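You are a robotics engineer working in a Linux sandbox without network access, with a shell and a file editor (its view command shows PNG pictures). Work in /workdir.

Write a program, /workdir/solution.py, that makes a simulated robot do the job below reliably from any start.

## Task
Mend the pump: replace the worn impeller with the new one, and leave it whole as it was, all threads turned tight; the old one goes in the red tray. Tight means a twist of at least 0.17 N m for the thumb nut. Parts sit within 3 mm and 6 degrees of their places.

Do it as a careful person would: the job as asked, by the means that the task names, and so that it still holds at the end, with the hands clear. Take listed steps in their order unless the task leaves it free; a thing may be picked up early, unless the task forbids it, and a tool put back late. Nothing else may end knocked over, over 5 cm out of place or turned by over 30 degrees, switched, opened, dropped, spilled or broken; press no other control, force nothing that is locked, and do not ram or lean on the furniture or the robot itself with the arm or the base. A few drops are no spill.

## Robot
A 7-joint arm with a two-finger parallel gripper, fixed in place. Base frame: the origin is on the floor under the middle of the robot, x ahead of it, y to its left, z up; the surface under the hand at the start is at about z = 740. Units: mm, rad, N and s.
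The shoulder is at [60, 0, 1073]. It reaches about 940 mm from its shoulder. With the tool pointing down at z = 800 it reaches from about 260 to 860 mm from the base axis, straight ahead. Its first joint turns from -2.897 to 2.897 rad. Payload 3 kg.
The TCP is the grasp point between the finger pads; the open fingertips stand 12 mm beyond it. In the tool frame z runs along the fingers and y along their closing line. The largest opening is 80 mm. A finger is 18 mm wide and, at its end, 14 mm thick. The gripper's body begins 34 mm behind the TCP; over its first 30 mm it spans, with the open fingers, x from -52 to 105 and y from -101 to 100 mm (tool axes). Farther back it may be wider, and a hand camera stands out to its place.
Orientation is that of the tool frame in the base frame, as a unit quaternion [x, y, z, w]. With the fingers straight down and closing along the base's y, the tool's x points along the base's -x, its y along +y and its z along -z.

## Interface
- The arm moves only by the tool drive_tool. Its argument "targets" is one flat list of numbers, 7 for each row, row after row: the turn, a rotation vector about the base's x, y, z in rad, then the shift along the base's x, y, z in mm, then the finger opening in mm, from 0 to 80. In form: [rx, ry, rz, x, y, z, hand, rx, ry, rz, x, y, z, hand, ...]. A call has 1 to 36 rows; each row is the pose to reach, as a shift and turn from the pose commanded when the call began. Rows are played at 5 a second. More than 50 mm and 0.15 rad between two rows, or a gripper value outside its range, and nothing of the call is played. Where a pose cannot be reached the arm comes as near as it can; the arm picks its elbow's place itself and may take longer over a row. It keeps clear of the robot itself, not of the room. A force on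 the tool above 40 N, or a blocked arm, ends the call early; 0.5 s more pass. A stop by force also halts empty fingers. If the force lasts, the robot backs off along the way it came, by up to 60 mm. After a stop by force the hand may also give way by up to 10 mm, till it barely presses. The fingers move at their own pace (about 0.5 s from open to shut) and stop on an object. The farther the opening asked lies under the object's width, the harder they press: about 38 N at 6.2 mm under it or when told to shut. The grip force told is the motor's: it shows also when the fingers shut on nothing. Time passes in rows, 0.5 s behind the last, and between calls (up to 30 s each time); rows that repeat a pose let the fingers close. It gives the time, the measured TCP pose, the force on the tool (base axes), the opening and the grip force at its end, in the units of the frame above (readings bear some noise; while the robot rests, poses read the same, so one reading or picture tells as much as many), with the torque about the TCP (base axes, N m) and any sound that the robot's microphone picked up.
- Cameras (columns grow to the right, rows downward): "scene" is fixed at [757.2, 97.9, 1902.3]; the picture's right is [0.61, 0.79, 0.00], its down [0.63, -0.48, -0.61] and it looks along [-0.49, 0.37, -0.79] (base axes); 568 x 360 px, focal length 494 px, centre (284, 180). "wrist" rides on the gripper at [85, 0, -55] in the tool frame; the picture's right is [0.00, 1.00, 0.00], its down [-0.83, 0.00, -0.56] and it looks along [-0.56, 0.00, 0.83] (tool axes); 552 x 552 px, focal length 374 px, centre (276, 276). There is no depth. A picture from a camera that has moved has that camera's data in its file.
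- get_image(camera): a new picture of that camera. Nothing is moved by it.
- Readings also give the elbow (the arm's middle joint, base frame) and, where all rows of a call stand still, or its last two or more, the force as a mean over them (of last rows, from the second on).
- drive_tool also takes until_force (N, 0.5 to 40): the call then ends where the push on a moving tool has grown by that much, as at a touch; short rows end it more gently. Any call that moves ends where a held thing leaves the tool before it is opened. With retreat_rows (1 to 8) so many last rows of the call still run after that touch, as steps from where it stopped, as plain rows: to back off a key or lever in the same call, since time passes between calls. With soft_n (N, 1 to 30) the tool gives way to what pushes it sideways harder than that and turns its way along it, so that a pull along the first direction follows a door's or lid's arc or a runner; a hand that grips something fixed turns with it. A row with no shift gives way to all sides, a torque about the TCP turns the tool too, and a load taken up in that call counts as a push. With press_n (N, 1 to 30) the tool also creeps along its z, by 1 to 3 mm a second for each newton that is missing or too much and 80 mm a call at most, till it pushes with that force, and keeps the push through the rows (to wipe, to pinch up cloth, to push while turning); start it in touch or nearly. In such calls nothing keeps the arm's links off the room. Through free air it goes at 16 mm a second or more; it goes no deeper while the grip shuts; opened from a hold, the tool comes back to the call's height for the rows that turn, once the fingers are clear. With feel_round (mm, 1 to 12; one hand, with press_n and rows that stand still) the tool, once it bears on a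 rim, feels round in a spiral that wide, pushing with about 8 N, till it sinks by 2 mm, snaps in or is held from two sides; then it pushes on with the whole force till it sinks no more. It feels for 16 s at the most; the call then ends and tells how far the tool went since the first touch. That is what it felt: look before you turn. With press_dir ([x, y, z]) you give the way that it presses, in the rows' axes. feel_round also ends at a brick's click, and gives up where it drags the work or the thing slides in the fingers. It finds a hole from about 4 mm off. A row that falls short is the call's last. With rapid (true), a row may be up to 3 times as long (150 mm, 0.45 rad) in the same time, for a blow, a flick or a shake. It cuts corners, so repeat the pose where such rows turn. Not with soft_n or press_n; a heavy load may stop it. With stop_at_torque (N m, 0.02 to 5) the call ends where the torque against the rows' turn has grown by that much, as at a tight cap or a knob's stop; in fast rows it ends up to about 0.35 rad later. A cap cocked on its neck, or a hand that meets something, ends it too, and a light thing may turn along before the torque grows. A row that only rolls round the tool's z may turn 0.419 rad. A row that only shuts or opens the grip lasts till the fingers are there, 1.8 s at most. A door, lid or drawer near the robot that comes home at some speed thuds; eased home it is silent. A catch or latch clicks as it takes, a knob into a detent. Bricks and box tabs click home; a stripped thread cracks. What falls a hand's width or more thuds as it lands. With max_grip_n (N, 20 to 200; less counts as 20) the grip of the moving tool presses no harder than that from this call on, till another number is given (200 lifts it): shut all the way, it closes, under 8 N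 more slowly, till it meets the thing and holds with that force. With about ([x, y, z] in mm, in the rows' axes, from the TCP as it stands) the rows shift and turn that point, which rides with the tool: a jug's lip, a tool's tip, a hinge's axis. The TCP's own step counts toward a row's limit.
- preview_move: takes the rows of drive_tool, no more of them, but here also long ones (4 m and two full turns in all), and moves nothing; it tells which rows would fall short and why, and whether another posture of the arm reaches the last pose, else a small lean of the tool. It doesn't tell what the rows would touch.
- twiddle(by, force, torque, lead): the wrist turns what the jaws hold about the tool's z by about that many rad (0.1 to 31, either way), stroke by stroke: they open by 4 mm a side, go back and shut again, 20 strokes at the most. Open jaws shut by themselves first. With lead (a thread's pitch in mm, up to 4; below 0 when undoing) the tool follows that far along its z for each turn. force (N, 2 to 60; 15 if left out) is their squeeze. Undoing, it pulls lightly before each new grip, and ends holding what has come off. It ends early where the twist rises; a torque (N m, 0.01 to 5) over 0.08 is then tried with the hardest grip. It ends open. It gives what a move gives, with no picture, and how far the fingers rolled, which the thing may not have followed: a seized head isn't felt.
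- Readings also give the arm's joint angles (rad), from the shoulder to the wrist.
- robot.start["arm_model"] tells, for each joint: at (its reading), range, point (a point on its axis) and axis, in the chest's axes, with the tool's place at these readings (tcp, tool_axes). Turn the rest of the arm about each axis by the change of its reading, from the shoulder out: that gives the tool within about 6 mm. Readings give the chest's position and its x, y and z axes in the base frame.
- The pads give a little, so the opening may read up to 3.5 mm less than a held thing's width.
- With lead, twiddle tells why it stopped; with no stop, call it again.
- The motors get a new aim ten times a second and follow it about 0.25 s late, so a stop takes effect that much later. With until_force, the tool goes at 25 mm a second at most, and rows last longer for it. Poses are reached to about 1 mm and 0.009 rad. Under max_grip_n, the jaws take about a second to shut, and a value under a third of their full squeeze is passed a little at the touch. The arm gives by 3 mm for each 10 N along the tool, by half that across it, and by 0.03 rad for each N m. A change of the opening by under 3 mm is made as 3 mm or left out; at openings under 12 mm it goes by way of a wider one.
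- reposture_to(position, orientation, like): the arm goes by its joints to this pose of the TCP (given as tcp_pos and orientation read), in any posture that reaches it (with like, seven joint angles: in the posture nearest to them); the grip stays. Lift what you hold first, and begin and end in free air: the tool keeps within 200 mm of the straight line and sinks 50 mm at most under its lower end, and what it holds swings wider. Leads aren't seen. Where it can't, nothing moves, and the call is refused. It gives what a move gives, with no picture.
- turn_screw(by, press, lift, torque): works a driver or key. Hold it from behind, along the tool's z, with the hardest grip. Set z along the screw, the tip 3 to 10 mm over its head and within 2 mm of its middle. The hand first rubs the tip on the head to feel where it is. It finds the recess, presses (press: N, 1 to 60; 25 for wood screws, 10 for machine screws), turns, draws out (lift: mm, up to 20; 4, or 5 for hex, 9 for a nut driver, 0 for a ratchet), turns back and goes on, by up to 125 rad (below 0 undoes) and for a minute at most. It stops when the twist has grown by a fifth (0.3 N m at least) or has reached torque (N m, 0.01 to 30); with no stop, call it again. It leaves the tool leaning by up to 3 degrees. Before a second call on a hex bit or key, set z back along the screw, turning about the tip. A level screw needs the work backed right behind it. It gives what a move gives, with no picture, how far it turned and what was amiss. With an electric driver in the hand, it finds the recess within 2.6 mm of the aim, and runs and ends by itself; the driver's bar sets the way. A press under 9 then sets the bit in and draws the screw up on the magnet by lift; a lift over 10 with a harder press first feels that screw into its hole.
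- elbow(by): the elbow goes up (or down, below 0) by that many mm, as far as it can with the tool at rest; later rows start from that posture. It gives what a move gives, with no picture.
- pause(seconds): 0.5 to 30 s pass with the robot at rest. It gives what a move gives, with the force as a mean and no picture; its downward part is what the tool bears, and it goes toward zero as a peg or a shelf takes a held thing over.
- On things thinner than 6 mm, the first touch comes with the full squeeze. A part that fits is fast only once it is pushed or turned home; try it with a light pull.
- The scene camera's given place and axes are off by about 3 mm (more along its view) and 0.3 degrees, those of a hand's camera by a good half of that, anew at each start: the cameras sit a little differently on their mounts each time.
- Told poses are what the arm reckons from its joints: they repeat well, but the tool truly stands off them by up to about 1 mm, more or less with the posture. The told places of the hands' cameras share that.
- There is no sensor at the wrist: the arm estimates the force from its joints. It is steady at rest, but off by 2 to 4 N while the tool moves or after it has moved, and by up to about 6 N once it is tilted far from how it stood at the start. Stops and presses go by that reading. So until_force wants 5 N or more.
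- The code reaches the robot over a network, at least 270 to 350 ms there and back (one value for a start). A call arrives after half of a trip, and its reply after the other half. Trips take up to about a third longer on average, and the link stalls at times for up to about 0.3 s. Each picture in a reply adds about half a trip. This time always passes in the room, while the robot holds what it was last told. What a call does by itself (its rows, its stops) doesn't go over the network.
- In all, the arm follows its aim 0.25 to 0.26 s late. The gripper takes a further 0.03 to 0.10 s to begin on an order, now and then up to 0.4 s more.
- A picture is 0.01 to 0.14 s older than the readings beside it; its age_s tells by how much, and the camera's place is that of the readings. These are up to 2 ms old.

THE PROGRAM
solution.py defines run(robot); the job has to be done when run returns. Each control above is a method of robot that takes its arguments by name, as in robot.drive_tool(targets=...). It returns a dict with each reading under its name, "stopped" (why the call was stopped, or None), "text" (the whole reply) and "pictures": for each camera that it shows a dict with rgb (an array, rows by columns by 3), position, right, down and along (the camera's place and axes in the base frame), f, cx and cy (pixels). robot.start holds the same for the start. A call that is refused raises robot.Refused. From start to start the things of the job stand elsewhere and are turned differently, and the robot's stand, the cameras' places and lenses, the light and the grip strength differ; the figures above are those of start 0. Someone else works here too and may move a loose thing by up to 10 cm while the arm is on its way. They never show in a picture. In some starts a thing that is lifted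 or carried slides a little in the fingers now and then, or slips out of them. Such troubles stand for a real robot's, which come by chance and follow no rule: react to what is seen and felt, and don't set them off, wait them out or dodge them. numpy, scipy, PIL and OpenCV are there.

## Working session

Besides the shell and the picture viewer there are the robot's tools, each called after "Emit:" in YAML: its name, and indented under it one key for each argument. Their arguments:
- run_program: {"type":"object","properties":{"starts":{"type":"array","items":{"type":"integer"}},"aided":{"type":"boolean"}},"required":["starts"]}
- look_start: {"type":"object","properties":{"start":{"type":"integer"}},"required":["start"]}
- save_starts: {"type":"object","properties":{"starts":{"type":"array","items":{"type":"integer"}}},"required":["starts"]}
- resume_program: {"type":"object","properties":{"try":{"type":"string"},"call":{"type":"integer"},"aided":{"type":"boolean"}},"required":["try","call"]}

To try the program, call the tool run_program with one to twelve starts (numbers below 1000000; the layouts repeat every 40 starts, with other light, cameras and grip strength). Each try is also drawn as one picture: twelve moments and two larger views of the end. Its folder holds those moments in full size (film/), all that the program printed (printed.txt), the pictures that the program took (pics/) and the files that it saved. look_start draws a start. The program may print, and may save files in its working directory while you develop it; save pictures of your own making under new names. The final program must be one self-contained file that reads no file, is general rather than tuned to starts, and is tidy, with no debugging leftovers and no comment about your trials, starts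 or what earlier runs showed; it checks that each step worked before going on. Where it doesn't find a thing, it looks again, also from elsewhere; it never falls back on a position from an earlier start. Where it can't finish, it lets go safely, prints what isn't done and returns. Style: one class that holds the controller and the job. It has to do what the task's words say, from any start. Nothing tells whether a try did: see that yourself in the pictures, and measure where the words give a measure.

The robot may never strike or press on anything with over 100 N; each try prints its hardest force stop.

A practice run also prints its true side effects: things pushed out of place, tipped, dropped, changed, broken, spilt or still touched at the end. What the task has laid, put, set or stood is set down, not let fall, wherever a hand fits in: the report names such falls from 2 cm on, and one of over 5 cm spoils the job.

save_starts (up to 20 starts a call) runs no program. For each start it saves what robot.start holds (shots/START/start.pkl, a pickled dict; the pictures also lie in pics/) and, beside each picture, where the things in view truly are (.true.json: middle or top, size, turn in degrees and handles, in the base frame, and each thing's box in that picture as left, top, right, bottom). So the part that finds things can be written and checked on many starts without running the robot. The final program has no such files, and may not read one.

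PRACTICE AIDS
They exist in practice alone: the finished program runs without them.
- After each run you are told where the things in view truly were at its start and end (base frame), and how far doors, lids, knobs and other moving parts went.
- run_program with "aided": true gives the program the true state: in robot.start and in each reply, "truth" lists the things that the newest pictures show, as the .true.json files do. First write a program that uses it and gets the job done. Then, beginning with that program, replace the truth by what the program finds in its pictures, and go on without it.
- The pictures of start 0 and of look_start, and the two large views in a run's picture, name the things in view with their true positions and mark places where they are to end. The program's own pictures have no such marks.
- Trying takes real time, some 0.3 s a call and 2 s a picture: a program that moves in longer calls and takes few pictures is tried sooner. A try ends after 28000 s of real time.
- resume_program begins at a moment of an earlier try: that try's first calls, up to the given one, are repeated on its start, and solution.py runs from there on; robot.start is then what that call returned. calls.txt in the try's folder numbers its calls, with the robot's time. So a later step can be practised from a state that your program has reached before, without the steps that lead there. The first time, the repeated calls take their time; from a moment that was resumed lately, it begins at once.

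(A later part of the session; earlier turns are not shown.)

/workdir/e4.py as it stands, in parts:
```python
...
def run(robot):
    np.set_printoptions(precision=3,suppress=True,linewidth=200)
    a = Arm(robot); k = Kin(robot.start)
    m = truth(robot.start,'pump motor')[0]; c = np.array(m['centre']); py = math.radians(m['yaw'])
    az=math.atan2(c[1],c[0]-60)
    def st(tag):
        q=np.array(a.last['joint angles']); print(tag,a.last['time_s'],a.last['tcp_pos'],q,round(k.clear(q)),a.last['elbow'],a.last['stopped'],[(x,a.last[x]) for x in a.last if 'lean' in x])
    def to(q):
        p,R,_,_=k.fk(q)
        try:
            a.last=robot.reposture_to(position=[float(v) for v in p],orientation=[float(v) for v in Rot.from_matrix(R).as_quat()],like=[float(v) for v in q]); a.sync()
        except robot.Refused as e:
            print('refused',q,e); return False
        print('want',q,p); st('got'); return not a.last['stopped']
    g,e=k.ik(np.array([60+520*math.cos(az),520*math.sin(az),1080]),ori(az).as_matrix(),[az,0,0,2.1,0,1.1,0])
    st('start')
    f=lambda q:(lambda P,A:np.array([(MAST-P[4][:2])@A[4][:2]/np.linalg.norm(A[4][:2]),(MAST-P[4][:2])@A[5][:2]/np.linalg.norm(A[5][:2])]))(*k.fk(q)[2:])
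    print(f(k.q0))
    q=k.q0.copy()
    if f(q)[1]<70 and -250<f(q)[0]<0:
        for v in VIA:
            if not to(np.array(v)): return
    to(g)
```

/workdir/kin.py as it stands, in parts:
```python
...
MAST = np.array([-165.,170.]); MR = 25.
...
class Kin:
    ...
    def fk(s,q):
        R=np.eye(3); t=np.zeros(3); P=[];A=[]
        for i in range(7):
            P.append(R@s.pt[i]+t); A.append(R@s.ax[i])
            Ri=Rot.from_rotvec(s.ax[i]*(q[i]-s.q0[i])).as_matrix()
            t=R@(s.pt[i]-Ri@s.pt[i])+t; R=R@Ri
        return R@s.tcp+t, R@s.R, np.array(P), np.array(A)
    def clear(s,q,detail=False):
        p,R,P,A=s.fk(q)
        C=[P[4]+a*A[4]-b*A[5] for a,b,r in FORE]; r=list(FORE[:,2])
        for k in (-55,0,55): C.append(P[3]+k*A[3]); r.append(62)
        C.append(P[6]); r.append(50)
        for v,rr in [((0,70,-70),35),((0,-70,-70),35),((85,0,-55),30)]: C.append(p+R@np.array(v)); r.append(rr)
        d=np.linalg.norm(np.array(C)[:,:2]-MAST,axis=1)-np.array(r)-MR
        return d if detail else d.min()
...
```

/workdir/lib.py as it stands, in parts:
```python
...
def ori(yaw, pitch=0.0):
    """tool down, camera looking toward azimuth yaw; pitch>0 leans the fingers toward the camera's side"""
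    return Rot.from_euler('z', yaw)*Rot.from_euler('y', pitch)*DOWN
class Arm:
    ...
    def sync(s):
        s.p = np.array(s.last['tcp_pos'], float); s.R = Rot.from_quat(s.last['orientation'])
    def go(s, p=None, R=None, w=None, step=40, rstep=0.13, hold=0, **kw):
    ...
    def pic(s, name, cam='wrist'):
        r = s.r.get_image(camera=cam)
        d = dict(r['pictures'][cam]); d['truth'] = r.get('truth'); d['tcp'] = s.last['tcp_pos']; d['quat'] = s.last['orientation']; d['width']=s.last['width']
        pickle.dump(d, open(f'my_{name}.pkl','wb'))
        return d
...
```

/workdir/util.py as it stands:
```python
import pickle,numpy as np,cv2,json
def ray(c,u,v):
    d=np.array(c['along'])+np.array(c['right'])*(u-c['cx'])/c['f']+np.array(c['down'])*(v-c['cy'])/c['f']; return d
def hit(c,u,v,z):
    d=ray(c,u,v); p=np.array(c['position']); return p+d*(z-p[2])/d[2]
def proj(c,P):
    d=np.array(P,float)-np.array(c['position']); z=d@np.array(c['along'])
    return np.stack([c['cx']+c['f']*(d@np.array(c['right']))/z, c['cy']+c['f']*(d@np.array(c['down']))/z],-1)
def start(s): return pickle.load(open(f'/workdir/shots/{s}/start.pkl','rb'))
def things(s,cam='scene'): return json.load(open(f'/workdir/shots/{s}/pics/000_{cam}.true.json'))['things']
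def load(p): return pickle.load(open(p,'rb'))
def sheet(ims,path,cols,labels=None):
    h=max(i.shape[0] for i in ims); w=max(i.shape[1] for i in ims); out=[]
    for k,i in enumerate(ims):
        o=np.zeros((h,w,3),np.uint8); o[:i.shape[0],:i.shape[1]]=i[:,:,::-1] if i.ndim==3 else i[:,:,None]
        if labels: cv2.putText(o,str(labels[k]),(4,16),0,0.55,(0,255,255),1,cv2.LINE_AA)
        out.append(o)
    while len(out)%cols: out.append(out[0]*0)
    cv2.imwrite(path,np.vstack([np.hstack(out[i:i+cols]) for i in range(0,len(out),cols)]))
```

```bash
cd /workdir; cat > hooks.py <<'EOF'
from util import *; from kin import *; import os
np.set_printoptions(precision=2,suppress=True,linewidth=200)
S=sorted((int(s) for s in os.listdir('shots')),key=lambda s:(s%40,s))
for s in S:
    st=start(s); k=Kin(st); p,R,P,A=k.fk(k.q0); d=MAST-P[4][:2]
    f=np.array([d@A[4][:2]/np.linalg.norm(A[4][:2]),d@A[5][:2]/np.linalg.norm(A[5][:2])])
    if f[1]<200 and f[0]<100: print(s%40,s,np.round(st['tcp_pos']),k.q0,np.round(f),round(k.clear(k.q0)),np.round(st['pictures']['scene']['position']))
EOF
python hooks.py
```

```text
0 0 [-186.  366. 1119.] [ 1.01 -0.69  0.96  2.29  0.56  1.34  1.69] [-109.    3.] 12 [ 757.   98. 1902.]
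0 80 [  28.  383. 1097.] [ 1.13 -0.59  0.46  2.51  0.27  1.18  1.42] [-152.  159.] 32 [ 866.  370. 1372.]
0 160 [-198.  344. 1128.] [ 1.04 -0.76  0.94  2.3   0.6   1.4   1.7 ] [-88. -11.] 9 [ 762.  160. 1437.]
1 1 [ -79.  374. 1056.] [ 1.68 -0.45  0.23  2.56  0.12  1.02  1.83] [-88. 136.] -2 [ 622.  347. 1601.]
1 41 [-106.  474. 1100.] [ 1.02 -0.24  0.83  2.17  0.2   1.14  1.76] [-199.  114.] 11 [ 552.  261. 1582.]
2 2 [ 456.  -25. 1068.] [-0.02 -0.46 -0.04  2.55 -0.02  1.05 -0.05] [-542.  165.] 113 [ 640. -308. 1505.]
3 3 [-234.  336. 1111.] [ 1.08 -0.71  1.01  2.28  0.6   1.33  1.8 ] [-90. -31.] 15 [ 903.  236. 1811.]
3 43 [-199.  373. 1128.] [ 0.98 -0.66  0.98  2.23  0.55  1.35  1.72] [-118.   -3.] 10 [-462.  484. 1655.]
3 83 [ -86.  425. 1045.] [ 1.37 -0.3   0.51  2.43  0.18  0.99  1.77] [-147.  126.] 5 [ 822.  461. 1345.]
3 123 [-182.  367. 1036.] [ 0.95 -0.66  1.11  2.43  0.65  1.13  1.65] [-110.   -1.] 4 [-415.  302. 1561.]
4 4 [ -52.  392. 1055.] [ 1.34 -0.46  0.48  2.53  0.24  1.04  1.65] [-124.  131.] 1 [ 618.  511. 1616.]
4 44 [ -68.  415. 1117.] [ 1.34 -0.43  0.47  2.34  0.21  1.19  1.7 ] [-143.  127.] -1 [ 622.  201. 1447.]
4 84 [ -42.  392. 1087.] [ 1.25 -0.52  0.52  2.48  0.28  1.14  1.59] [-131.  128.] -2 [ 494.  356. 1646.]
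5 5 [ 483.    6. 1114.] [ 0.01 -0.41  0.01  2.38  0.    1.17  0.01] [-558.  171.] 121 [ 286. -973. 1567.]
6 6 [ 121. -444. 1106.] [-1.41 -0.33 -0.02  2.33 -0.01  1.14 -1.43] [-561. -195.] 139 [ 624.   -4. 1575.]
8 48 [ -87.  477. 1122.] [ 0.88 -0.3   0.9   2.13  0.25  1.21  1.67] [-210.  108.] 9 [ 972.  266. 1821.]
8 88 [  16.  423. 1047.] [ 1.05 -0.41  0.6   2.49  0.27  1.01  1.46] [-184.  152.] 43 [ 753.  226. 1502.]
9 9 [  23. -534. 1021.] [-1.63  0.02 -0.01  2.18 -0.    0.94 -1.64] [-600. -236.] 215 [ 717.    8. 1473.]
10 10 [ -72.  477. 1024.] [ 0.76 -0.2   1.05  2.31  0.22  0.94  1.68] [-207.  125.] 34 [ 734.  413. 1498.]
10 50 [ -40.  510. 1102.] [ 0.53 -0.28  1.15  2.1   0.28  1.17  1.55] [-254.  119.] 37 [ 871.  530. 1416.]
13 13 [ 362. -314. 1126.] [ 0.06 -0.53 -0.75  2.31 -0.37  1.26 -0.49] [-606.  178.] 156 [ 431. -960. 1814.]
15 15 [-140.  363. 1128.] [ 0.97 -0.77  0.88  2.34  0.58  1.39  1.57] [-105.   25.] 4 [ 695.  186. 1947.]
15 55 [ -51.  468. 1110.] [ 0.93 -0.34  0.8   2.22  0.26  1.18  1.6 ] [-207.  122.] 20 [1104.  233. 1583.]
16 56 [  78.  439. 1123.] [ 1.15 -0.39  0.34  2.32  0.14  1.2   1.42] [-215.  198.] 92 [ 625.  474. 1642.]
17 17 [  46.  507. 1103.] [ 1.03 -0.17  0.54  2.15  0.1   1.14  1.52] [-258.  195.] 108 [-176.  773. 1515.]
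18 18 [ 401.   -3. 1099.] [ 0.01 -0.68 -0.01  2.63 -0.01  1.19 -0.  ] [-478.  173.] 61 [ 629.  525. 1506.]
20 20 [-161.  468. 1045.] [ 1.28 -0.08  0.72  2.21  0.06  0.99  1.97] [-186.  118.] 14 [ 883.   76. 1719.]
20 60 [ -59.  446. 1021.] [ 1.01 -0.28  0.8   2.42  0.25  0.93  1.64] [-180.  126.] 20 [1032.  182. 1624.]
22 22 [-175.  371. 1067.] [ 0.93 -0.71  1.06  2.38  0.65  1.24  1.62] [-114.   -0.] 7 [-298.  293. 1652.]
22 62 [  46.  465. 1097.] [ 1.04 -0.31  0.52  2.29  0.17  1.12  1.47] [-227.  179.] 81 [ 840.  413. 1514.]
22 182 [  26.  379. 1106.] [ 1.13 -0.61  0.46  2.51  0.27  1.21  1.42] [-148.  157.] 29 [ 784.  328. 1552.]
23 23 [ -60.  482. 1074.] [ 1.04 -0.21  0.74  2.23  0.16  1.07  1.69] [-209.  141.] 42 [ 647.  167. 1506.]
23 63 [-234.  337. 1044.] [ 1.13 -0.59  1.07  2.41  0.58  1.11  1.84] [-91. -22.] 14 [ 883.  499. 1385.]
23 103 [-230.  340. 1040.] [ 1.13 -0.57  1.07  2.41  0.56  1.1   1.84] [-93. -17.] 15 [ 674.  204. 1488.]
24 24 [-119.  526. 1045.] [ 2.06  0.05 -0.16  2.08  0.01  1.01  1.89] [-235.  156.] 72 [ 731.  310. 1447.]
24 104 [-172.  372. 1128.] [ 1.1  -0.61  0.86  2.29  0.47  1.31  1.74] [-112.   25.] -3 [ 631.  254. 1573.]
27 27 [ 409.   -8. 1082.] [-0.01 -0.64 -0.02  2.64 -0.01  1.14 -0.02] [-488.  169.] 68 [ 758. -313. 1425.]
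32 32 [   6.  421. 1060.] [ 1.01 -0.45  0.65  2.47  0.31  1.06  1.45] [-182.  140.] 29 [ 835.  302. 1426.]
32 72 [ -64.  370. 1073.] [ 1.6  -0.5   0.27  2.55  0.15  1.08  1.77] [-89. 138.] 0 [ 795.  354. 1537.]
32 112 [-126.  444. 1035.] [ 1.49 -0.17  0.47  2.34  0.1   0.96  1.89] [-159.  124.] 11 [1477.  174. 1764.]
33 33 [ 450. -183. 1128.] [-0.32 -0.4  -0.11  2.33 -0.04  1.2  -0.4 ] [-615.   85.] 143 [-160. -888. 1450.]
36 36 [ 469.   13. 1074.] [ 0.02 -0.42  0.01  2.5   0.    1.07  0.03] [-541.  175.] 117 [-209.  468. 1460.]
39 39 [   9.  504. 1032.] [ 1.11 -0.09  0.55  2.27  0.06  0.95  1.63] [-235.  193.] 104 [ 950.  332. 1868.]
39 79 [ -75.  479. 1125.] [ 0.81 -0.33  0.94  2.13  0.28  1.22  1.62] [-216.  106.] 11 [ 592.  309. 1611.]
```

```bash
cd /workdir; python - <<'EOF'
s=open('e4.py').read()
s=s.replace("print('want',q,p); st('got'); return","\n        if a.last['stopped'] or [x for x in a.last if 'lean' in x]: st('got')\n        return").replace("    st('start')\n","").replace("    to(g)","    to(g); st('end')")
open('e4.py','w').write(s)
EOF
cat lib.py kin.py e4.py > solution.py; python -c "import solution"
```

```text
(no output)
```

Emit:
run_program:
  starts: [160,43,123,63,103,104,41,83,44,72,79,48]
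  aided: true

```text
start 160: the program ran to its end; ended at 13 s after 6 calls; force stops 0; side effects: none; picture: runs/018_start160/film.png
truly, at the start (base frame, mm): pump motor middle [71.0, 683.0, 806.0], turned 26.0 degrees; pump seal middle [71.0, 683.0, 808.0], turned 26.0 degrees; new impeller middle [268.0, 648.0, 761.0], turned -20.0 degrees; pump housing middle [76.0, 672.0, 839.0], turned 26.0 degrees; thumb nut middle [28.0, 662.0, 856.0], turned 26.0 degrees; thumb nut middle [114.0, 704.0, 856.0], turned 26.0 degrees; red tray top [431.0, 646.0, 753.0], turned -90.0 degrees
truly, at the end (base frame, mm): pump motor middle [71.0, 683.0, 806.0], turned 26.0 degrees; pump seal middle [71.0, 683.0, 808.0], turned 26.0 degrees; new impeller middle [268.0, 648.0, 761.0], turned -20.0 degrees; pump housing middle [76.0, 672.0, 839.0], turned 26.0 degrees; thumb nut middle [28.0, 662.0, 856.0], turned 26.0 degrees; thumb nut middle [114.0, 704.0, 856.0], turned 26.0 degrees; red tray top [431.0, 646.0, 753.0], turned -90.0 degrees; drain pump board middle [162.0, 708.0, 744.0], turned 0.0 degrees
[-88.461 -10.525]
end 12.9 [68.0, 519.9, 1080.1] [ 1.532 -0.089  0.023  2.15   0.003  1.079 -0.005] 119 [60.0, 54.1, 1395.0] None []

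start 43: the program ran to its end; ended at 13 s after 6 calls; force stops 0; side effects: none; picture: runs/018_start43/film.png
truly, at the start (base frame, mm): pump motor middle [40.0, 791.0, 806.0], turned 13.0 degrees; pump seal middle [40.0, 791.0, 808.0], turned 13.0 degrees; new impeller middle [34.0, 660.0, 761.0], turned 123.0 degrees; pump housing middle [42.0, 779.0, 839.0], turned 13.0 degrees; thumb nut middle [-7.0, 781.0, 856.0], turned 13.0 degrees; thumb nut middle [86.0, 801.0, 856.0], turned 13.0 degrees; red tray top [325.0, 724.0, 753.0], turned -91.0 degrees
truly, at the end (base frame, mm): pump motor middle [40.0, 791.0, 806.0], turned 13.0 degrees; pump seal middle [40.0, 791.0, 808.0], turned 13.0 degrees; new impeller middle [34.0, 660.0, 761.0], turned 123.0 degrees; pump housing middle [42.0, 779.0, 839.0], turned 13.0 degrees; thumb nut middle [-7.0, 781.0, 856.0], turned 13.0 degrees; thumb nut middle [86.0, 801.0, 856.0], turned 13.0 degrees; red tray top [325.0, 724.0, 753.0], turned -91.0 degrees; drain pump board middle [56.0, 787.0, 744.0], turned -1.0 degrees
[-117.99    -3.071]
end 13.2 [46.6, 519.9, 1080.2] [ 1.597 -0.087  0.     2.147  0.     1.082  0.005] 118 [58.9, 55.1, 1395.0] None []

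start 123: the program ran to its end; ended at 13 s after 6 calls; force stops 0; side effects: none; picture: runs/018_start123/film.png
truly, at the start (base frame, mm): pump motor middle [39.0, 791.0, 806.0], turned 13.0 degrees; pump seal middle [39.0, 791.0, 808.0], turned 13.0 degrees; new impeller middle [34.0, 660.0, 761.0], turned 123.0 degrees; pump housing middle [42.0, 779.0, 839.0], turned 13.0 degrees; thumb nut middle [-7.0, 781.0, 856.0], turned 13.0 degrees; thumb nut middle [86.0, 801.0, 856.0], turned 13.0 degrees; red tray top [325.0, 724.0, 753.0], turned -91.0 degrees
truly, at the end (base frame, mm): pump motor middle [39.0, 791.0, 806.0], turned 13.0 degrees; pump seal middle [39.0, 791.0, 808.0], turned 13.0 degrees; new impeller middle [34.0, 660.0, 761.0], turned 123.0 degrees; pump housing middle [42.0, 779.0, 839.0], turned 13.0 degrees; thumb nut middle [-7.0, 781.0, 856.0], turned 13.0 degrees; thumb nut middle [86.0, 801.0, 856.0], turned 13.0 degrees; red tray top [325.0, 724.0, 753.0], turned -91.0 degrees; drain pump board middle [56.0, 787.0, 744.0], turned -1.0 degrees
[-110.455   -1.346]
end 13.0 [46.1, 520.1, 1080.1] [ 1.581 -0.086  0.016  2.145  0.002  1.087 -0.002] 118 [58.0, 55.2, 1394.8] None []

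start 63: the program ran to its end; ended at 13 s after 6 calls; force stops 0; side effects: none; picture: runs/018_start63/film.png
truly, at the start (base frame, mm): pump motor middle [43.0, 744.0, 806.0], turned -17.0 degrees; pump seal middle [43.0, 744.0, 808.0], turned -17.0 degrees; new impeller middle [208.0, 592.0, 761.0], turned -1.0 degrees; pump housing middle [39.0, 732.0, 839.0], turned -17.0 degrees; thumb nut middle [-3.0, 758.0, 856.0], turned -17.0 degrees; thumb nut middle [89.0, 730.0, 856.0], turned -17.0 degrees; red tray top [382.0, 674.0, 753.0], turned -91.0 degrees
truly, at the end (base frame, mm): pump motor middle [43.0, 744.0, 806.0], turned -17.0 degrees; pump seal middle [43.0, 744.0, 808.0], turned -17.0 degrees; new impeller middle [208.0, 592.0, 761.0], turned -1.0 degrees; pump housing middle [39.0, 732.0, 839.0], turned -17.0 degrees; thumb nut middle [-3.0, 758.0, 856.0], turned -17.0 degrees; thumb nut middle [89.0, 730.0, 856.0], turned -17.0 degrees; red tray top [382.0, 674.0, 753.0], turned -91.0 degrees; drain pump board middle [113.0, 739.0, 744.0], turned -1.0 degrees
[-91.344 -21.851]
end 13.0 [47.2, 519.4, 1079.5] [ 1.58  -0.089  0.016  2.15   0.     1.08  -0.002] 118 [58.0, 54.0, 1395.1] None []

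start 103: the program ran to its end; ended at 14 s after 6 calls; force stops 0; side effects: none; picture: runs/018_start103/film.png
truly, at the start (base frame, mm): pump motor middle [43.0, 744.0, 806.0], turned -17.0 degrees; pump seal middle [43.0, 744.0, 808.0], turned -17.0 degrees; new impeller middle [208.0, 592.0, 761.0], turned -1.0 degrees; pump housing middle [39.0, 732.0, 839.0], turned -17.0 degrees; thumb nut middle [-3.0, 758.0, 856.0], turned -17.0 degrees; thumb nut middle [89.0, 730.0, 856.0], turned -17.0 degrees; red tray top [382.0, 674.0, 753.0], turned -91.0 degrees
truly, at the end (base frame, mm): pump motor middle [43.0, 744.0, 806.0], turned -17.0 degrees; pump seal middle [43.0, 744.0, 808.0], turned -17.0 degrees; new impeller middle [208.0, 592.0, 761.0], turned -1.0 degrees; pump housing middle [39.0, 732.0, 839.0], turned -17.0 degrees; thumb nut middle [-3.0, 758.0, 856.0], turned -17.0 degrees; thumb nut middle [89.0, 730.0, 856.0], turned -17.0 degrees; red tray top [382.0, 674.0, 753.0], turned -91.0 degrees; drain pump board middle [113.0, 739.0, 744.0], turned -1.0 degrees
[-93.131 -17.287]
end 13.4 [49.1, 520.4, 1080.6] [ 1.573 -0.087  0.017  2.147  0.005  1.08  -0.007] 118 [58.0, 55.0, 1395.1] None []

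start 104: the program ran to its end; ended at 13 s after 6 calls; force stops 0; side effects: none; picture: runs/018_start104/film.png
truly, at the start (base frame, mm): pump motor middle [92.0, 608.0, 806.0], turned 28.0 degrees; pump seal middle [92.0, 608.0, 808.0], turned 28.0 degrees; new impeller middle [258.0, 583.0, 761.0], turned -139.0 degrees; pump housing middle [97.0, 597.0, 839.0], turned 28.0 degrees; thumb nut middle [49.0, 585.0, 856.0], turned 28.0 degrees; thumb nut middle [134.0, 630.0, 856.0], turned 28.0 degrees; red tray top [393.0, 624.0, 753.0], turned -92.0 degrees
truly, at the end (base frame, mm): pump motor middle [92.0, 608.0, 806.0], turned 28.0 degrees; pump seal middle [92.0, 608.0, 808.0], turned 28.0 degrees; new impeller middle [258.0, 583.0, 761.0], turned -139.0 degrees; pump housing middle [97.0, 597.0, 839.0], turned 28.0 degrees; thumb nut middle [49.0, 585.0, 856.0], turned 28.0 degrees; thumb nut middle [134.0, 630.0, 856.0], turned 28.0 degrees; red tray top [393.0, 624.0, 753.0], turned -92.0 degrees; drain pump board middle [126.0, 695.0, 744.0], turned -2.0 degrees
[-111.977   25.291]
end 13.1 [87.1, 519.2, 1079.9] [ 1.379 -0.089  0.136  2.149  0.012  1.082 -0.005] 116 [59.0, 55.0, 1395.1] None []

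start 41: the program ran to its end; ended at 3 s after 1 calls; force stops 0; side effects: none; picture: runs/018_start41/film.png
truly, at the start (base frame, mm): pump motor middle [47.0, 615.0, 806.0], turned -20.0 degrees; pump seal middle [47.0, 615.0, 808.0], turned -20.0 degrees; new impeller middle [314.0, 609.0, 761.0], turned 55.0 degrees; pump housing middle [43.0, 604.0, 839.0], turned -20.0 degrees; thumb nut middle [2.0, 632.0, 856.0], turned -20.0 degrees; thumb nut middle [93.0, 599.0, 856.0], turned -20.0 degrees; red tray top [413.0, 626.0, 753.0], turned -91.0 degrees
truly, at the end (base frame, mm): pump motor middle [47.0, 615.0, 806.0], turned -20.0 degrees; pump seal middle [47.0, 615.0, 808.0], turned -20.0 degrees; new impeller middle [314.0, 609.0, 761.0], turned 55.0 degrees; pump housing middle [43.0, 604.0, 839.0], turned -20.0 degrees; thumb nut middle [2.0, 632.0, 856.0], turned -20.0 degrees; thumb nut middle [93.0, 599.0, 856.0], turned -20.0 degrees; red tray top [413.0, 626.0, 753.0], turned -91.0 degrees; drain pump board middle [144.0, 691.0, 744.0], turned -1.0 degrees
[-198.868  114.19 ]
end 3.3 [49.1, 519.9, 1079.8] [ 1.517 -0.086  0.073  2.147  0.01   1.084 -0.012] 116 [57.1, 54.9, 1395.1] None []

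start 83: the program ran to its end; ended at 3 s after 1 calls; force stops 0; side effects: none; picture: runs/018_start83/film.png
truly, at the start (base frame, mm): pump motor middle [39.0, 791.0, 806.0], turned 13.0 degrees; pump seal middle [39.0, 791.0, 808.0], turned 13.0 degrees; new impeller middle [34.0, 660.0, 761.0], turned 123.0 degrees; pump housing middle [42.0, 779.0, 839.0], turned 13.0 degrees; thumb nut middle [-7.0, 781.0, 856.0], turned 13.0 degrees; thumb nut middle [86.0, 801.0, 856.0], turned 13.0 degrees; red tray top [325.0, 724.0, 753.0], turned -91.0 degrees
truly, at the end (base frame, mm): pump motor middle [39.0, 791.0, 806.0], turned 13.0 degrees; pump seal middle [39.0, 791.0, 808.0], turned 13.0 degrees; new impeller middle [34.0, 660.0, 761.0], turned 123.0 degrees; pump housing middle [42.0, 779.0, 839.0], turned 13.0 degrees; thumb nut middle [-7.0, 781.0, 856.0], turned 13.0 degrees; thumb nut middle [86.0, 801.0, 856.0], turned 13.0 degrees; red tray top [325.0, 724.0, 753.0], turned -91.0 degrees; drain pump board middle [56.0, 787.0, 744.0], turned -1.0 degrees
[-147.251  126.443]
end 3.3 [45.8, 519.9, 1079.6] [ 1.51  -0.089  0.087  2.15   0.009  1.079 -0.005] 116 [56.0, 53.9, 1394.9] None []

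start 44: the program ran to its end; ended at 3 s after 1 calls; force stops 0; side effects: none; picture: runs/018_start44/film.png
truly, at the start (base frame, mm): pump motor middle [57.0, 740.0, 806.0], turned 5.0 degrees; pump seal middle [57.0, 740.0, 808.0], turned 5.0 degrees; new impeller middle [167.0, 612.0, 761.0], turned 36.0 degrees; pump housing middle [58.0, 728.0, 839.0], turned 5.0 degrees; thumb nut middle [9.0, 735.0, 856.0], turned 5.0 degrees; thumb nut middle [105.0, 744.0, 856.0], turned 5.0 degrees; red tray top [270.0, 668.0, 753.0], turned -173.0 degrees
truly, at the end (base frame, mm): pump motor middle [57.0, 740.0, 806.0], turned 5.0 degrees; pump seal middle [57.0, 740.0, 808.0], turned 5.0 degrees; new impeller middle [167.0, 612.0, 761.0], turned 36.0 degrees; pump housing middle [58.0, 728.0, 839.0], turned 5.0 degrees; thumb nut middle [9.0, 735.0, 856.0], turned 5.0 degrees; thumb nut middle [105.0, 744.0, 856.0], turned 5.0 degrees; red tray top [270.0, 668.0, 753.0], turned -173.0 degrees; drain pump board middle [38.0, 753.0, 744.0], turned -1.0 degrees; tray middle [270.0, 668.0, 760.0], turned -83.0 degrees
[-142.762  127.065]
end 3.2 [58.2, 520.1, 1079.6] [ 1.435 -0.089  0.136  2.15   0.017  1.079 -0.012] 116 [56.0, 54.0, 1394.9] None []

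start 72: the program ran to its end; ended at 3 s after 1 calls; force stops 0; side effects: none; picture: runs/018_start72/film.png
truly, at the start (base frame, mm): pump motor middle [218.0, 662.0, 806.0], turned -47.0 degrees; pump seal middle [218.0, 662.0, 808.0], turned -47.0 degrees; new impeller middle [381.0, 675.0, 761.0], turned -85.0 degrees; pump housing middle [209.0, 654.0, 839.0], turned -47.0 degrees; thumb nut middle [186.0, 697.0, 856.0], turned -47.0 degrees; thumb nut middle [251.0, 627.0, 856.0], turned -47.0 degrees; red tray top [466.0, 664.0, 753.0], turned -93.0 degrees
truly, at the end (base frame, mm): pump motor middle [218.0, 662.0, 806.0], turned -47.0 degrees; pump seal middle [218.0, 662.0, 808.0], turned -47.0 degrees; new impeller middle [381.0, 675.0, 761.0], turned -85.0 degrees; pump housing middle [209.0, 654.0, 839.0], turned -47.0 degrees; thumb nut middle [186.0, 697.0, 856.0], turned -47.0 degrees; thumb nut middle [251.0, 627.0, 856.0], turned -47.0 degrees; red tray top [466.0, 664.0, 753.0], turned -93.0 degrees; drain pump board middle [200.0, 738.0, 744.0], turned -3.0 degrees
[-88.649 138.471]
end 3.3 [180.6, 506.0, 1079.6] [ 1.323 -0.087  0.014  2.15   0.002  1.077 -0.005] 124 [72.1, 53.1, 1394.9] None []

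start 79: the program ran to its end; ended at 3 s after 1 calls; force stops 0; side effects: none; picture: runs/018_start79/film.png
truly, at the start (base frame, mm): pump motor middle [209.0, 739.0, 806.0], turned 32.0 degrees; pump seal middle [209.0, 739.0, 808.0], turned 32.0 degrees; new impeller middle [280.0, 576.0, 761.0], turned 71.0 degrees; pump housing middle [216.0, 729.0, 839.0], turned 32.0 degrees; thumb nut middle [169.0, 714.0, 856.0], turned 32.0 degrees; thumb nut middle [250.0, 765.0, 856.0], turned 32.0 degrees; red tray top [387.0, 552.0, 753.0], turned 126.0 degrees
truly, at the end (base frame, mm): pump motor middle [209.0, 739.0, 806.0], turned 32.0 degrees; pump seal middle [209.0, 739.0, 808.0], turned 32.0 degrees; new impeller middle [280.0, 576.0, 761.0], turned 71.0 degrees; pump housing middle [216.0, 729.0, 839.0], turned 32.0 degrees; thumb nut middle [169.0, 714.0, 856.0], turned 32.0 degrees; thumb nut middle [250.0, 765.0, 856.0], turned 32.0 degrees; red tray top [387.0, 552.0, 753.0], turned 126.0 degrees; drain pump board middle [197.0, 693.0, 744.0], turned 2.0 degrees; tray middle [387.0, 552.0, 760.0], turned -144.0 degrees
[-216.028  106.114]
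end 3.1 [163.1, 509.5, 1079.8] [ 1.269 -0.087  0.099  2.149  0.012  1.084 -0.012] 121 [67.9, 54.0, 1394.9] None []

start 48: the program ran to its end; ended at 3 s after 1 calls; force stops 0; side effects: none; picture: runs/018_start48/film.png
truly, at the start (base frame, mm): pump motor middle [73.0, 626.0, 806.0], turned -6.0 degrees; pump seal middle [73.0, 626.0, 808.0], turned -6.0 degrees; new impeller middle [203.0, 563.0, 761.0], turned -175.0 degrees; pump housing middle [72.0, 614.0, 839.0], turned -6.0 degrees; thumb nut middle [25.0, 631.0, 856.0], turned -6.0 degrees; thumb nut middle [121.0, 621.0, 856.0], turned -6.0 degrees; red tray top [371.0, 540.0, 753.0], turned 133.0 degrees
truly, at the end (base frame, mm): pump motor middle [73.0, 626.0, 806.0], turned -6.0 degrees; pump seal middle [73.0, 626.0, 808.0], turned -6.0 degrees; new impeller middle [203.0, 563.0, 761.0], turned -175.0 degrees; pump housing middle [72.0, 614.0, 839.0], turned -6.0 degrees; thumb nut middle [25.0, 631.0, 856.0], turned -6.0 degrees; thumb nut middle [121.0, 621.0, 856.0], turned -6.0 degrees; red tray top [371.0, 540.0, 753.0], turned 133.0 degrees; drain pump board middle [182.0, 693.0, 744.0], turned -4.0 degrees; tray middle [371.0, 540.0, 760.0], turned -137.0 degrees
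[-209.741  108.101]
end 3.1 [70.9, 520.0, 1080.3] [ 1.494 -0.087  0.056  2.147  0.003  1.084 -0.005] 117 [60.2, 55.0, 1394.9] None []
```

```bash
cd /workdir; python - <<'EOF'
from util import *
ims=[load(f'runs/005_start8/my_{n}.pkl')['rgb'][::-1,::-1] for n in ('pump0','pump1','pump3','imp0')]+[load(f'runs/006_start8/my_{n}.pkl')['rgb'][::-1,::-1] for n in ('n900','ngrip')]
sheet(ims,'tmp/a.png',3)
EOF
cat e5.py e3.py | head -70
```

```text
def run(robot):
    a = Arm(robot); k=Kin(robot.start)
    g,e=k.ik(np.array([200,500,1150.]),ori(1.57).as_matrix(),[1.3,0,0,2.1,0,1.1,0])
    a.last=robot.reposture_to(position=[200,500,1150],orientation=[float(v) for v in ori(1.57).as_quat()],like=[float(v) for v in g]); a.sync()
    a.go([200,480,1250], ori(math.radians(170)))
    a.go([150,480,1300], ori(math.radians(215), -0.9)); a.pic('m0')
    a.go([-100,520,1200], ori(math.radians(240), -1.0)); a.pic('m1')
    a.go([-200,520,1150], ori(math.radians(255), -1.0)); a.pic('m2')
    a.go([-150,520,1150], ori(math.radians(190), -0.3)); a.pic('m3')
def run(robot):
    a = Arm(robot); a.w = 38
    for i in range(5):
        a.last = robot.twiddle(by=-6.0, lead=-1.0, torque=0.6); print(a.last['text']); print([t for t in a.last.get('truth',[]) if 'nut' in t['name']]); a.sync(); a.pic(f'tw{i}')
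        if a.last['finger_force']>3: break
```

View /workdir/tmp/a.png

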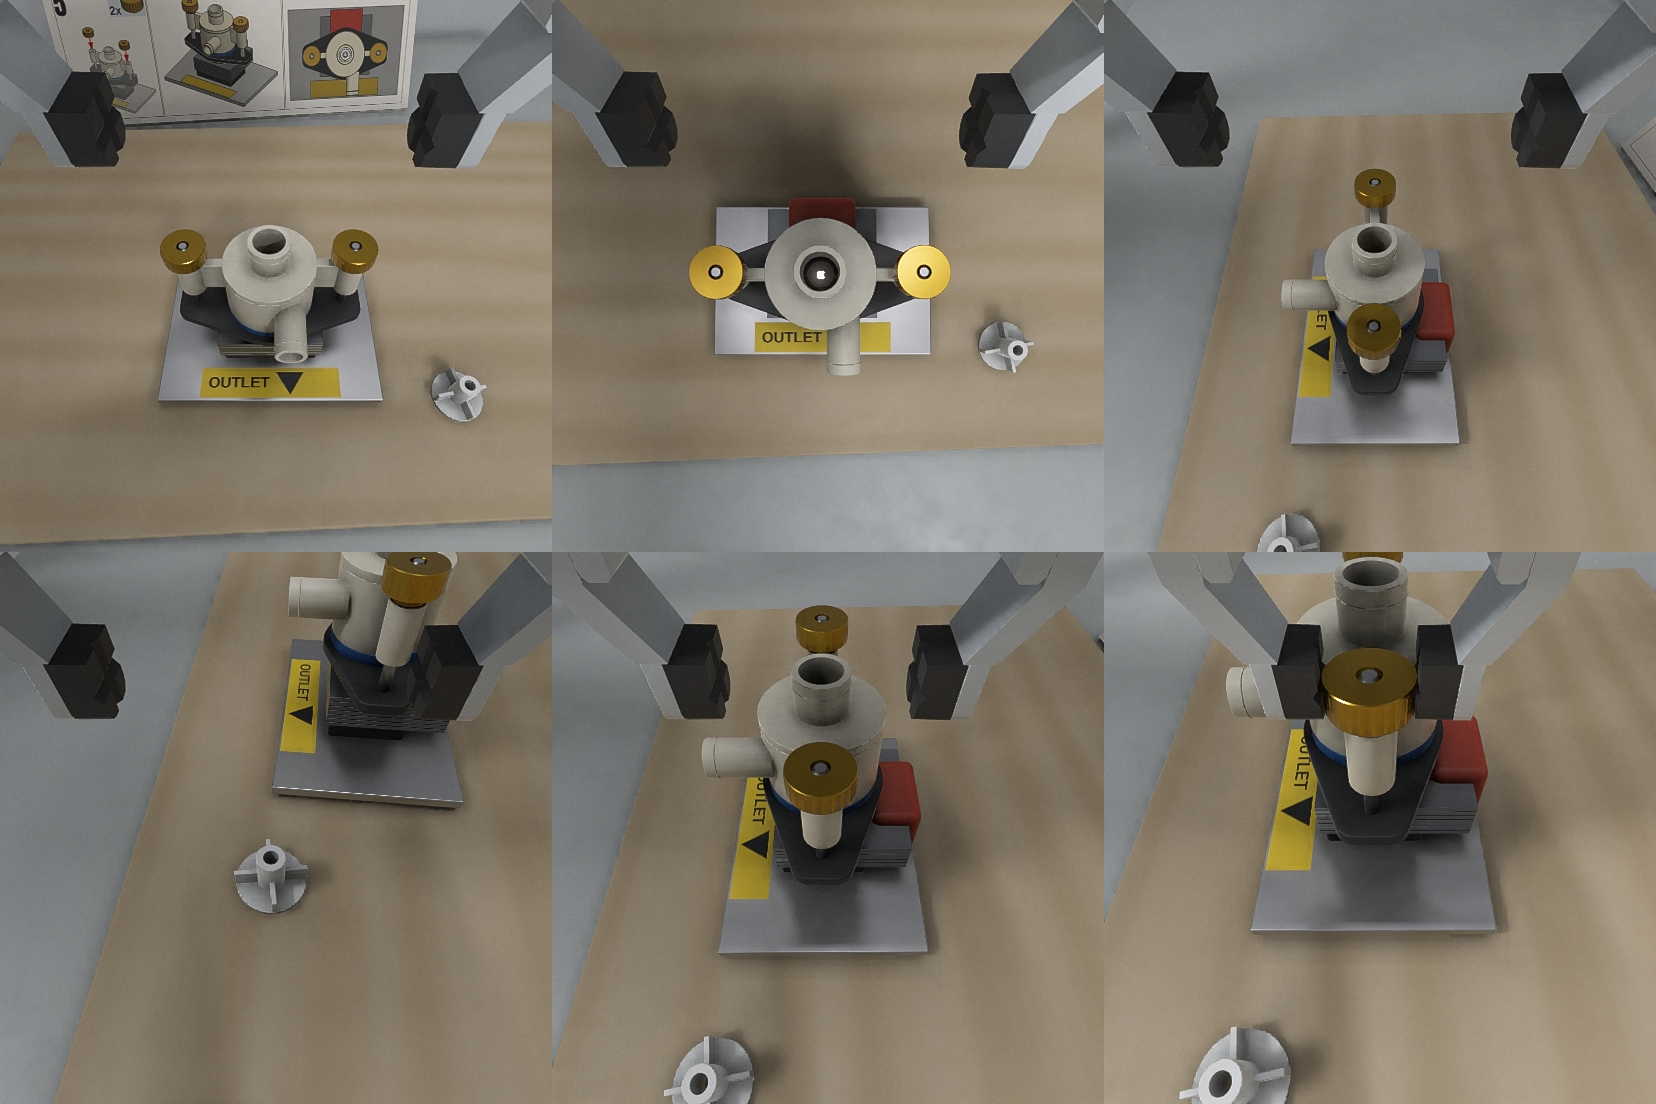

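```bash
cd /workdir; cat > e6.py <<'EOF'
def run(robot):
    np.set_printoptions(precision=2,suppress=True,linewidth=200)
    a = Arm(robot); k = Kin(robot.start); T={}
    def upd(r):
        for t in r.get('truth') or []:
            if t['name']!='thumb nut': T[t['name']]=t
    def tr(tag,names=('nut','pump motor')):
        r=robot.get_image(camera='scene'); upd(r)
        print('   TRUTH',tag,[(t['name'],t.get('centre'),t['yaw'],t['tilt']) for t in r['truth'] if any(n in t['name'] for n in names)])
    def st(tag):
        l=a.last; print(tag,l['time_s'],l['tcp_pos'],'F',l['ft_force'],'T',l['torque'],'w',l['width'],l['finger_force'],'q',np.round(l['joint angles'],1),l['stopped'])
    upd(robot.start)
    m=T['pump motor']; c=np.array(m['centre'][:2]); py=math.radians(m['yaw']); ex=np.array([math.cos(py),math.sin(py)]); ey=np.array([-ex[1],ex[0]])
    az=math.atan2(c[1],c[0]-60); left=np.array([-math.sin(az),math.cos(az)])
    a.last=robot.reposture_to(position=[60+520*math.cos(az),520*math.sin(az),1080],orientation=[float(v) for v in ori(az).as_quat()],like=[az,-.09,0,2.15,0,1.08,0]); a.sync()
    yaw=[az]
    def turn(y,p=None):
        while abs(y-yaw[0])>1e-6 or p is not None:
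            d=np.clip(y-yaw[0],-2.5,2.5); yaw[0]+=d; a.go(p,ori(yaw[0])); p=None
    def roll(d,w,rows):
        n=math.ceil(abs(d)/0.41); y0=rows[-1][2] if rows else 0; z=rows[-1][5] if rows else 0
        return rows+[[0,0,y0+d*(i+1)/n,0,0,z,w] for i in range(n)]
    def play(rows,**kw):
        a.last=robot.drive_tool(targets=[float(v) for r in rows for v in r],**kw); return a.last
    spots=[c+left*150-35*np.array([math.cos(az),math.sin(az)]), c+left*150+35*np.array([math.cos(az),math.sin(az)])]
    for i,sg in enumerate((1,-1)):
        s=c+sg*48*ex
        a.go([*s,920],w=34); turn(az-1.5); a.go([*s,866],step=15); st('at nut')
        for j in range(8):
            rows=[[0,0,0,0,0,0,20]]; rows=roll(4.4,20,rows); rows+=[rows[-1],rows[-1][:6]+[33]]; rows+=[rows[-1][:5]+[0.7,33]]; rows=roll(-4.4,33,rows)
            play(rows,max_grip_n=20 if j else 40); a.p[2]+=0.7; st('stroke')
            if a.last['stopped']: return
            if j in (0,3,7): tr('')
        a.last=robot.twiddle(by=-8.0,lead=-1.0,torque=0.6); print(a.last['text'][-300:]); st('tw'); a.sync(); tr('')
        f=a.R.apply([-1,0,0]); yaw[0]=az+(math.atan2(f[1],f[0])-az+1.9)%(2*math.pi)-1.9
        zt=a.p[2]
        a.go(a.p+[0,0,25],ori(yaw[0]),w=10,step=10,max_grip_n=20); st('lifted'); a.pic(f'held{i}')
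        turn(az,[*spots[i],a.p[2]]); a.go([*spots[i],778]); a.go([*spots[i],760],step=2,until_force=5); st('touch'); a.sync()
        a.go(w=40,hold=1); a.go([*spots[i],800]); a.pic(f'laid{i}'); a.go([*spots[i],920]); tr('laid')
    tr('',('pump',)); c=np.array(T['pump motor']['centre'][:2]); print(T['pump housing'])
    yh=py+(0 if math.cos(py-az)>0 else math.pi); yh=az+(yh-az+math.pi)%(2*math.pi)-math.pi
    turn(yh,[*c,920]); a.pic('h0'); a.go([*c,866],step=15); a.go(w=10,hold=1,max_grip_n=30); st('housing'); a.pic('h1')
    for dz in (2,3,5,10,20,20):
        a.go(a.p+[0,0,dz],step=3,hold=2); st('up')
    tr('',('pump','imp')); a.pic('h2')
    hs=c+left*245
    a.go([*hs,a.p[2]]); a.go([*hs,815]); a.go([*hs,798],step=2,until_force=5); st('touch'); a.sync(); a.go(w=40,hold=1); a.go([*hs,850]); a.pic('h3'); a.go([*hs,920]); tr('',('pump','imp'))
    a.go([*c,920]); a.pic('i0'); print(T['worn impeller'] if 'worn impeller' in T else T.keys())
EOF
cat lib.py kin.py e6.py > solution.py
```

```text
(no output)
```

Emit:
run_program:
  starts: [8,24]
  aided: true

```text
start 8: the program crashed; ended at 87 s after 22 calls; force stops 0; side effects: none; picture: runs/019_start8/film.png
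truly, at the start (base frame, mm): pump motor middle [73.0, 626.0, 806.0], turned -6.0 degrees; pump seal middle [73.0, 626.0, 808.0], turned -6.0 degrees; new impeller middle [203.0, 563.0, 761.0], turned -175.0 degrees; pump housing middle [72.0, 614.0, 839.0], turned -6.0 degrees; thumb nut middle [25.0, 631.0, 856.0], turned -6.0 degrees; thumb nut middle [121.0, 621.0, 856.0], turned -6.0 degrees; red tray top [371.0, 540.0, 753.0], turned 133.0 degrees; tray middle [371.0, 540.0, 760.0], turned -137.0 degrees; drain pump board middle [182.0, 693.0, 744.0], turned -4.0 degrees
truly, at the end (base frame, mm): pump motor middle [73.0, 626.0, 806.0], turned -6.0 degrees; new impeller middle [203.0, 563.0, 761.0], turned -175.0 degrees; thumb nut middle [-78.0, 594.0, 756.0], turned -77.0 degrees; red tray top [371.0, 540.0, 753.0], turned 133.0 degrees; drain pump board middle [182.0, 693.0, 744.0], turned -4.0 degrees
16] w 32.9 0.0 q [ 1.7  0.5 -0.2  1.9  0.2  0.7  1.3] None
stroke 63.5 [121.4, 620.6, 872.1] F [0.3, -0.5, -0.4] T [-0.03, 0.09, -0.08] w 33.4 0.1 q [ 1.7  0.5 -0.2  1.9  0.1  0.7  1.3] None
   TRUTH  [('pump motor', [73.0, 626.0, 806.0], -6.0, 0), ('thumb nut', [25.0, 631.0, 856.0], -6.0, 0), ('thumb nut', [121.0, 621.0, 861.0], -167.0, 0)]
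nger_force: 21.6
joint angles: [0.724, 0.663, 0.817, 1.906, -0.646, 0.857, -3.405]
elbow: [199.1, 203.0, 1287.0]
chest position: [-0.1, 0.1, 1073.2]
chest axes: [[1.0, 0.0, 0.0], [0.0, 1.0, 0.0], [0.0, 0.0, 1.0]]
fingers rolled: -5.236
strokes: 2
stopped: it has come off its thread and is still held
tw 74.9 [120.5, 619.6, 878.1] F [0.5, -0.4, -2.1] T [-0.13, 0.32, -0.25] w 23.8 21.6 q [ 0.7  0.7  0.8  1.9 -0.6  0.9 -3.4] it has come off its thread and is still held
   TRUTH  [('pump motor', [73.0, 626.0, 806.0], -6.0, 0), ('thumb nut', [25.0, 631.0, 856.0], -6.0, 0), ('thumb nut', [121.0, 620.0, 867.0], 136.0, 1)]
lifted 77.0 [120.5, 619.3, 903.7] F [-0.8, -0.3, -1.6] T [-0.05, -0.08, -0.29] w 23.8 21.9 q [ 0.7  0.6  0.9  1.9 -0.6  0.9 -3.4] None
STOPPED stopped in row 4: the held thing left the tool; the commanded pose is now the measured one
Traceback (most recent call last):
  File "solution.py", line 118, in run
    turn(az,[*spots[i],a.p[2]]); a.go([*spots[i],778]); a.go([*spots[i],760],step=2,until_force=5); st('touch'); a.sync()
                                 ~~~~^^^^^^^^^^^^^^^^^
  File "solution.py", line 26, in go
    if 'until_force' not in kw and 'stop_at_torque' not in kw and 'press_n' not in kw: raise RuntimeError(s.last['text'])
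                                                                                       ^^^^^^^^^^^^^^^^^^^^^^^^^^^^^^^^^^
RuntimeError: time_s: 86.9
tcp_pos: [-76.7, 594.4, 778.6]
orientation: [-0.701, 0.713, 0.001, -0.001]
ft_force: [-0.4, -0.5, -0.4]
torque: [-0.07, 0.0, -0.02]
width: 9.8
finger_force: 0.1
joint angles: [1.569, 0.665, 0.222, 1.958, -0.26, 0.545, 0.415]
elbow: [42.0, 258.1, 1272.0]
joints allow a turn about the tool's z of: [1.92, -4.538]
chest position: [-0.0, 0.2, 1073.2]
chest axes: [[1.0, 0.0001, -0.0001], [-0.0001, 1.0, -0.0001], [0.0001, 0.0001, 1.0]]
stopped in row 4: the held thing left the tool; the commanded pose is now the measured one

start 24: the program crashed; ended at 89 s after 22 calls; force stops 1, the hardest at 56 N; side effects: dp nut1 is still touched; picture: runs/019_start24/film.png
truly, at the start (base frame, mm): pump motor middle [91.0, 608.0, 806.0], turned 28.0 degrees; pump seal middle [91.0, 608.0, 808.0], turned 28.0 degrees; new impeller middle [258.0, 583.0, 761.0], turned -139.0 degrees; pump housing middle [97.0, 597.0, 839.0], turned 28.0 degrees; thumb nut middle [49.0, 585.0, 856.0], turned 28.0 degrees; thumb nut middle [134.0, 630.0, 856.0], turned 28.0 degrees; red tray top [393.0, 624.0, 753.0], turned -92.0 degrees; drain pump board middle [126.0, 695.0, 744.0], turned -2.0 degrees
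truly, at the end (base frame, mm): pump motor middle [92.0, 608.0, 806.0], turned 29.0 degrees; pump seal middle [92.0, 608.0, 808.0], turned 29.0 degrees; new impeller middle [258.0, 583.0, 761.0], turned -139.0 degrees; pump housing middle [98.0, 597.0, 839.0], turned 29.0 degrees; thumb nut middle [50.0, 585.0, 856.0], turned 22.0 degrees; thumb nut middle [-59.0, 582.0, 814.0], turned -65.0 degrees; red tray top [393.0, 624.0, 753.0], turned -92.0 degrees; drain pump board middle [126.0, 695.0, 744.0], turned -2.0 degrees
32.8 0.1 q [ 1.7  0.5 -0.2  1.9  0.1  0.7  1.4] None
   TRUTH  [('pump motor', [91.0, 608.0, 806.0], 28.0, 0), ('thumb nut', [49.0, 586.0, 856.0], 28.0, 0), ('thumb nut', [134.0, 631.0, 861.0], -151.0, 0)]
3
finger_force: 16.5
joint angles: [0.726, 0.7, 0.812, 1.85, -0.654, 0.88, -3.396]
elbow: [204.9, 209.0, 1278.2]
chest position: [-0.2, 0.1, 1073.0]
chest axes: [[1.0, 0.0, 0.0], [0.0, 1.0, 0.0], [0.0, 0.0, 1.0]]
fingers rolled: -5.236
strokes: 2
stopped: it has come off its thread and is still held
tw 76.4 [133.1, 631.5, 877.0] F [1.5, -0.4, -0.3] T [-0.14, 0.22, 0.05] w 24.3 16.5 q [ 0.7  0.7  0.8  1.8 -0.7  0.9 -3.4] it has come off its thread and is still held
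   TRUTH  [('pump motor', [91.0, 608.0, 806.0], 28.0, 0), ('thumb nut', [49.0, 586.0, 856.0], 28.0, 0), ('thumb nut', [133.0, 631.0, 867.0], 149.0, 0)]
lifted 78.5 [133.2, 631.3, 902.6] F [1.3, 1.7, 0.1] T [-0.39, 0.17, 0.15] w 24.3 16.4 q [ 0.7  0.7  0.8  1.8 -0.6  0.9 -3.4] None
STOPPED stopped in row 4: the force on the tool passed its limit at 56 N (the readings are from after the stop); the commanded pose is now the measured one
Traceback (most recent call last):
  File "solution.py", line 118, in run
    turn(az,[*spots[i],a.p[2]]); a.go([*spots[i],778]); a.go([*spots[i],760],step=2,until_force=5); st('touch'); a.sync()
                                 ~~~~^^^^^^^^^^^^^^^^^
  File "solution.py", line 26, in go
    if 'until_force' not in kw and 'stop_at_torque' not in kw and 'press_n' not in kw: raise RuntimeError(s.last['text'])
                                                                                       ^^^^^^^^^^^^^^^^^^^^^^^^^^^^^^^^^^
RuntimeError: time_s: 88.7
tcp_pos: [-58.7, 581.3, 825.5]
orientation: [-0.686, 0.727, -0.003, 0.007]
ft_force: [2.4, 0.5, -1.6]
torque: [-0.27, 0.19, 0.12]
width: 24.3
finger_force: 16.4
joint angles: [1.497, 0.527, 0.274, 2.049, -0.276, 0.593, 0.45]
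elbow: [54.8, 228.9, 1306.0]
joints allow a turn about the tool's z of: [1.92, -4.538]
chest position: [-0.0, 0.3, 1073.0]
chest axes: [[1.0, 0.0, -0.0002], [0.0, 1.0, -0.0002], [0.0002, 0.0002, 1.0]]
stops so far: 1, the hardest at 56 N
stopped in row 4: the force on the tool passed its limit at 56 N (the readings are from after the stop); the commanded pose is now the measured one
```

```bash
cd /workdir; head -14 runs/019_start24/printed.txt | cut -c1-200; cat runs/019_start24/calls.txt | head -12; python - <<'EOF'
from util import *
import glob
ims=[load(f'runs/019_start{s}/my_held0.pkl')['rgb'][::-1,::-1] for s in (8,24)]
for s in (8,24): ims.append(cv2.imread(f'runs/019_start{s}/film.png')[600:,:,::-1][:, :640]); ims.append(cv2.imread(f'runs/019_start{s}/film.png')[600:,:,::-1][:, 640:])
sheet([ims[0],ims[2],ims[3],ims[1],ims[4],ims[5]],'tmp/a.png',3)
EOF
```

```text
at nut 10.5 [133.3, 630.7, 865.8] F [0.8, 1.5, -0.4] T [-0.37, 0.16, -0.01] w 34.2 0.1 q [ 1.7  0.5 -0.2  1.9  0.2  0.7  1.3] None
stroke 16.9 [133.2, 630.7, 866.3] F [1.8, 0.7, -0.1] T [-0.21, 0.11, 0.03] w 32.8 0.0 q [ 1.7  0.5 -0.2  1.9  0.2  0.7  1.3] None
   TRUTH  [('pump motor', [92.0, 608.0, 806.0], 28.0, 0), ('thumb nut', [49.0, 585.0, 856.0], 28.0, 0), ('thumb nut', [134.0, 631.0, 857.0], -92.0, 0)]
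stroke 24.3 [133.7, 630.8, 867.5] F [2.4, 0.5, -0.1] T [-0.09, 0.36, 0.05] w 32.8 0.1 q [ 1.7  0.5 -0.2  1.9  0.2  0.7  1.3] None
stroke 31.1 [133.2, 631.0, 867.6] F [1.0, -0.1, 1.4] T [-0.02, 0.15, 0.12] w 33.4 0.1 q [ 1.7  0.5 -0.2  1.9  0.2  0.7  1.3] None
stroke 37.8 [133.5, 630.7, 868.5] F [1.3, 1.2, 0.7] T [-0.28, 0.18, 0.13] w 32.8 0.0 q [ 1.7  0.5 -0.2  1.9  0.2  0.7  1.3] None
   TRUTH  [('pump motor', [91.0, 608.0, 806.0], 28.0, 0), ('thumb nut', [49.0, 586.0, 856.0], 28.0, 0), ('thumb nut', [134.0, 631.0, 859.0], -64.0, 0)]
stroke 45.0 [133.3, 631.2, 869.1] F [1.1, 1.0, -0.7] T [-0.22, 0.18, 0.06] w 32.8 0.1 q [ 1.7  0.5 -0.2  1.9  0.2  0.7  1.3] None
stroke 51.7 [133.9, 630.8, 869.6] F [1.9, 0.2, 0.7] T [-0.2, 0.15, 0.03] w 33.3 0.0 q [ 1.6  0.5 -0.2  1.9  0.2  0.7  1.4] None
stroke 58.6 [133.7, 630.6, 870.6] F [1.2, 0.6, 0.1] T [-0.35, 0.09, 0.16] w 33.1 0.0 q [ 1.6  0.5 -0.2  1.9  0.1  0.7  1.4] None
stroke 65.4 [133.5, 631.2, 871.3] F [1.5, -0.2, 0.8] T [-0.24, 0.24, 0.16] w 32.8 0.1 q [ 1.7  0.5 -0.2  1.9  0.1  0.7  1.4] None
   TRUTH  [('pump motor', [91.0, 608.0, 806.0], 28.0, 0), ('thumb nut', [49.0, 586.0, 856.0], 28.0, 0), ('thumb nut', [134.0, 631.0, 861.0], -151.0, 0)]
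3
finger_force: 16.5
1 3.5 s reposture_to
2 5.5 s drive_tool
3 8.8 s drive_tool
4 10.5 s drive_tool
5 16.9 s drive_tool
6 17.3 s get_image
7 24.3 s drive_tool
8 31.1 s drive_tool
9 37.8 s drive_tool
10 38.3 s get_image
11 45.0 s drive_tool
12 51.7 s drive_tool
```

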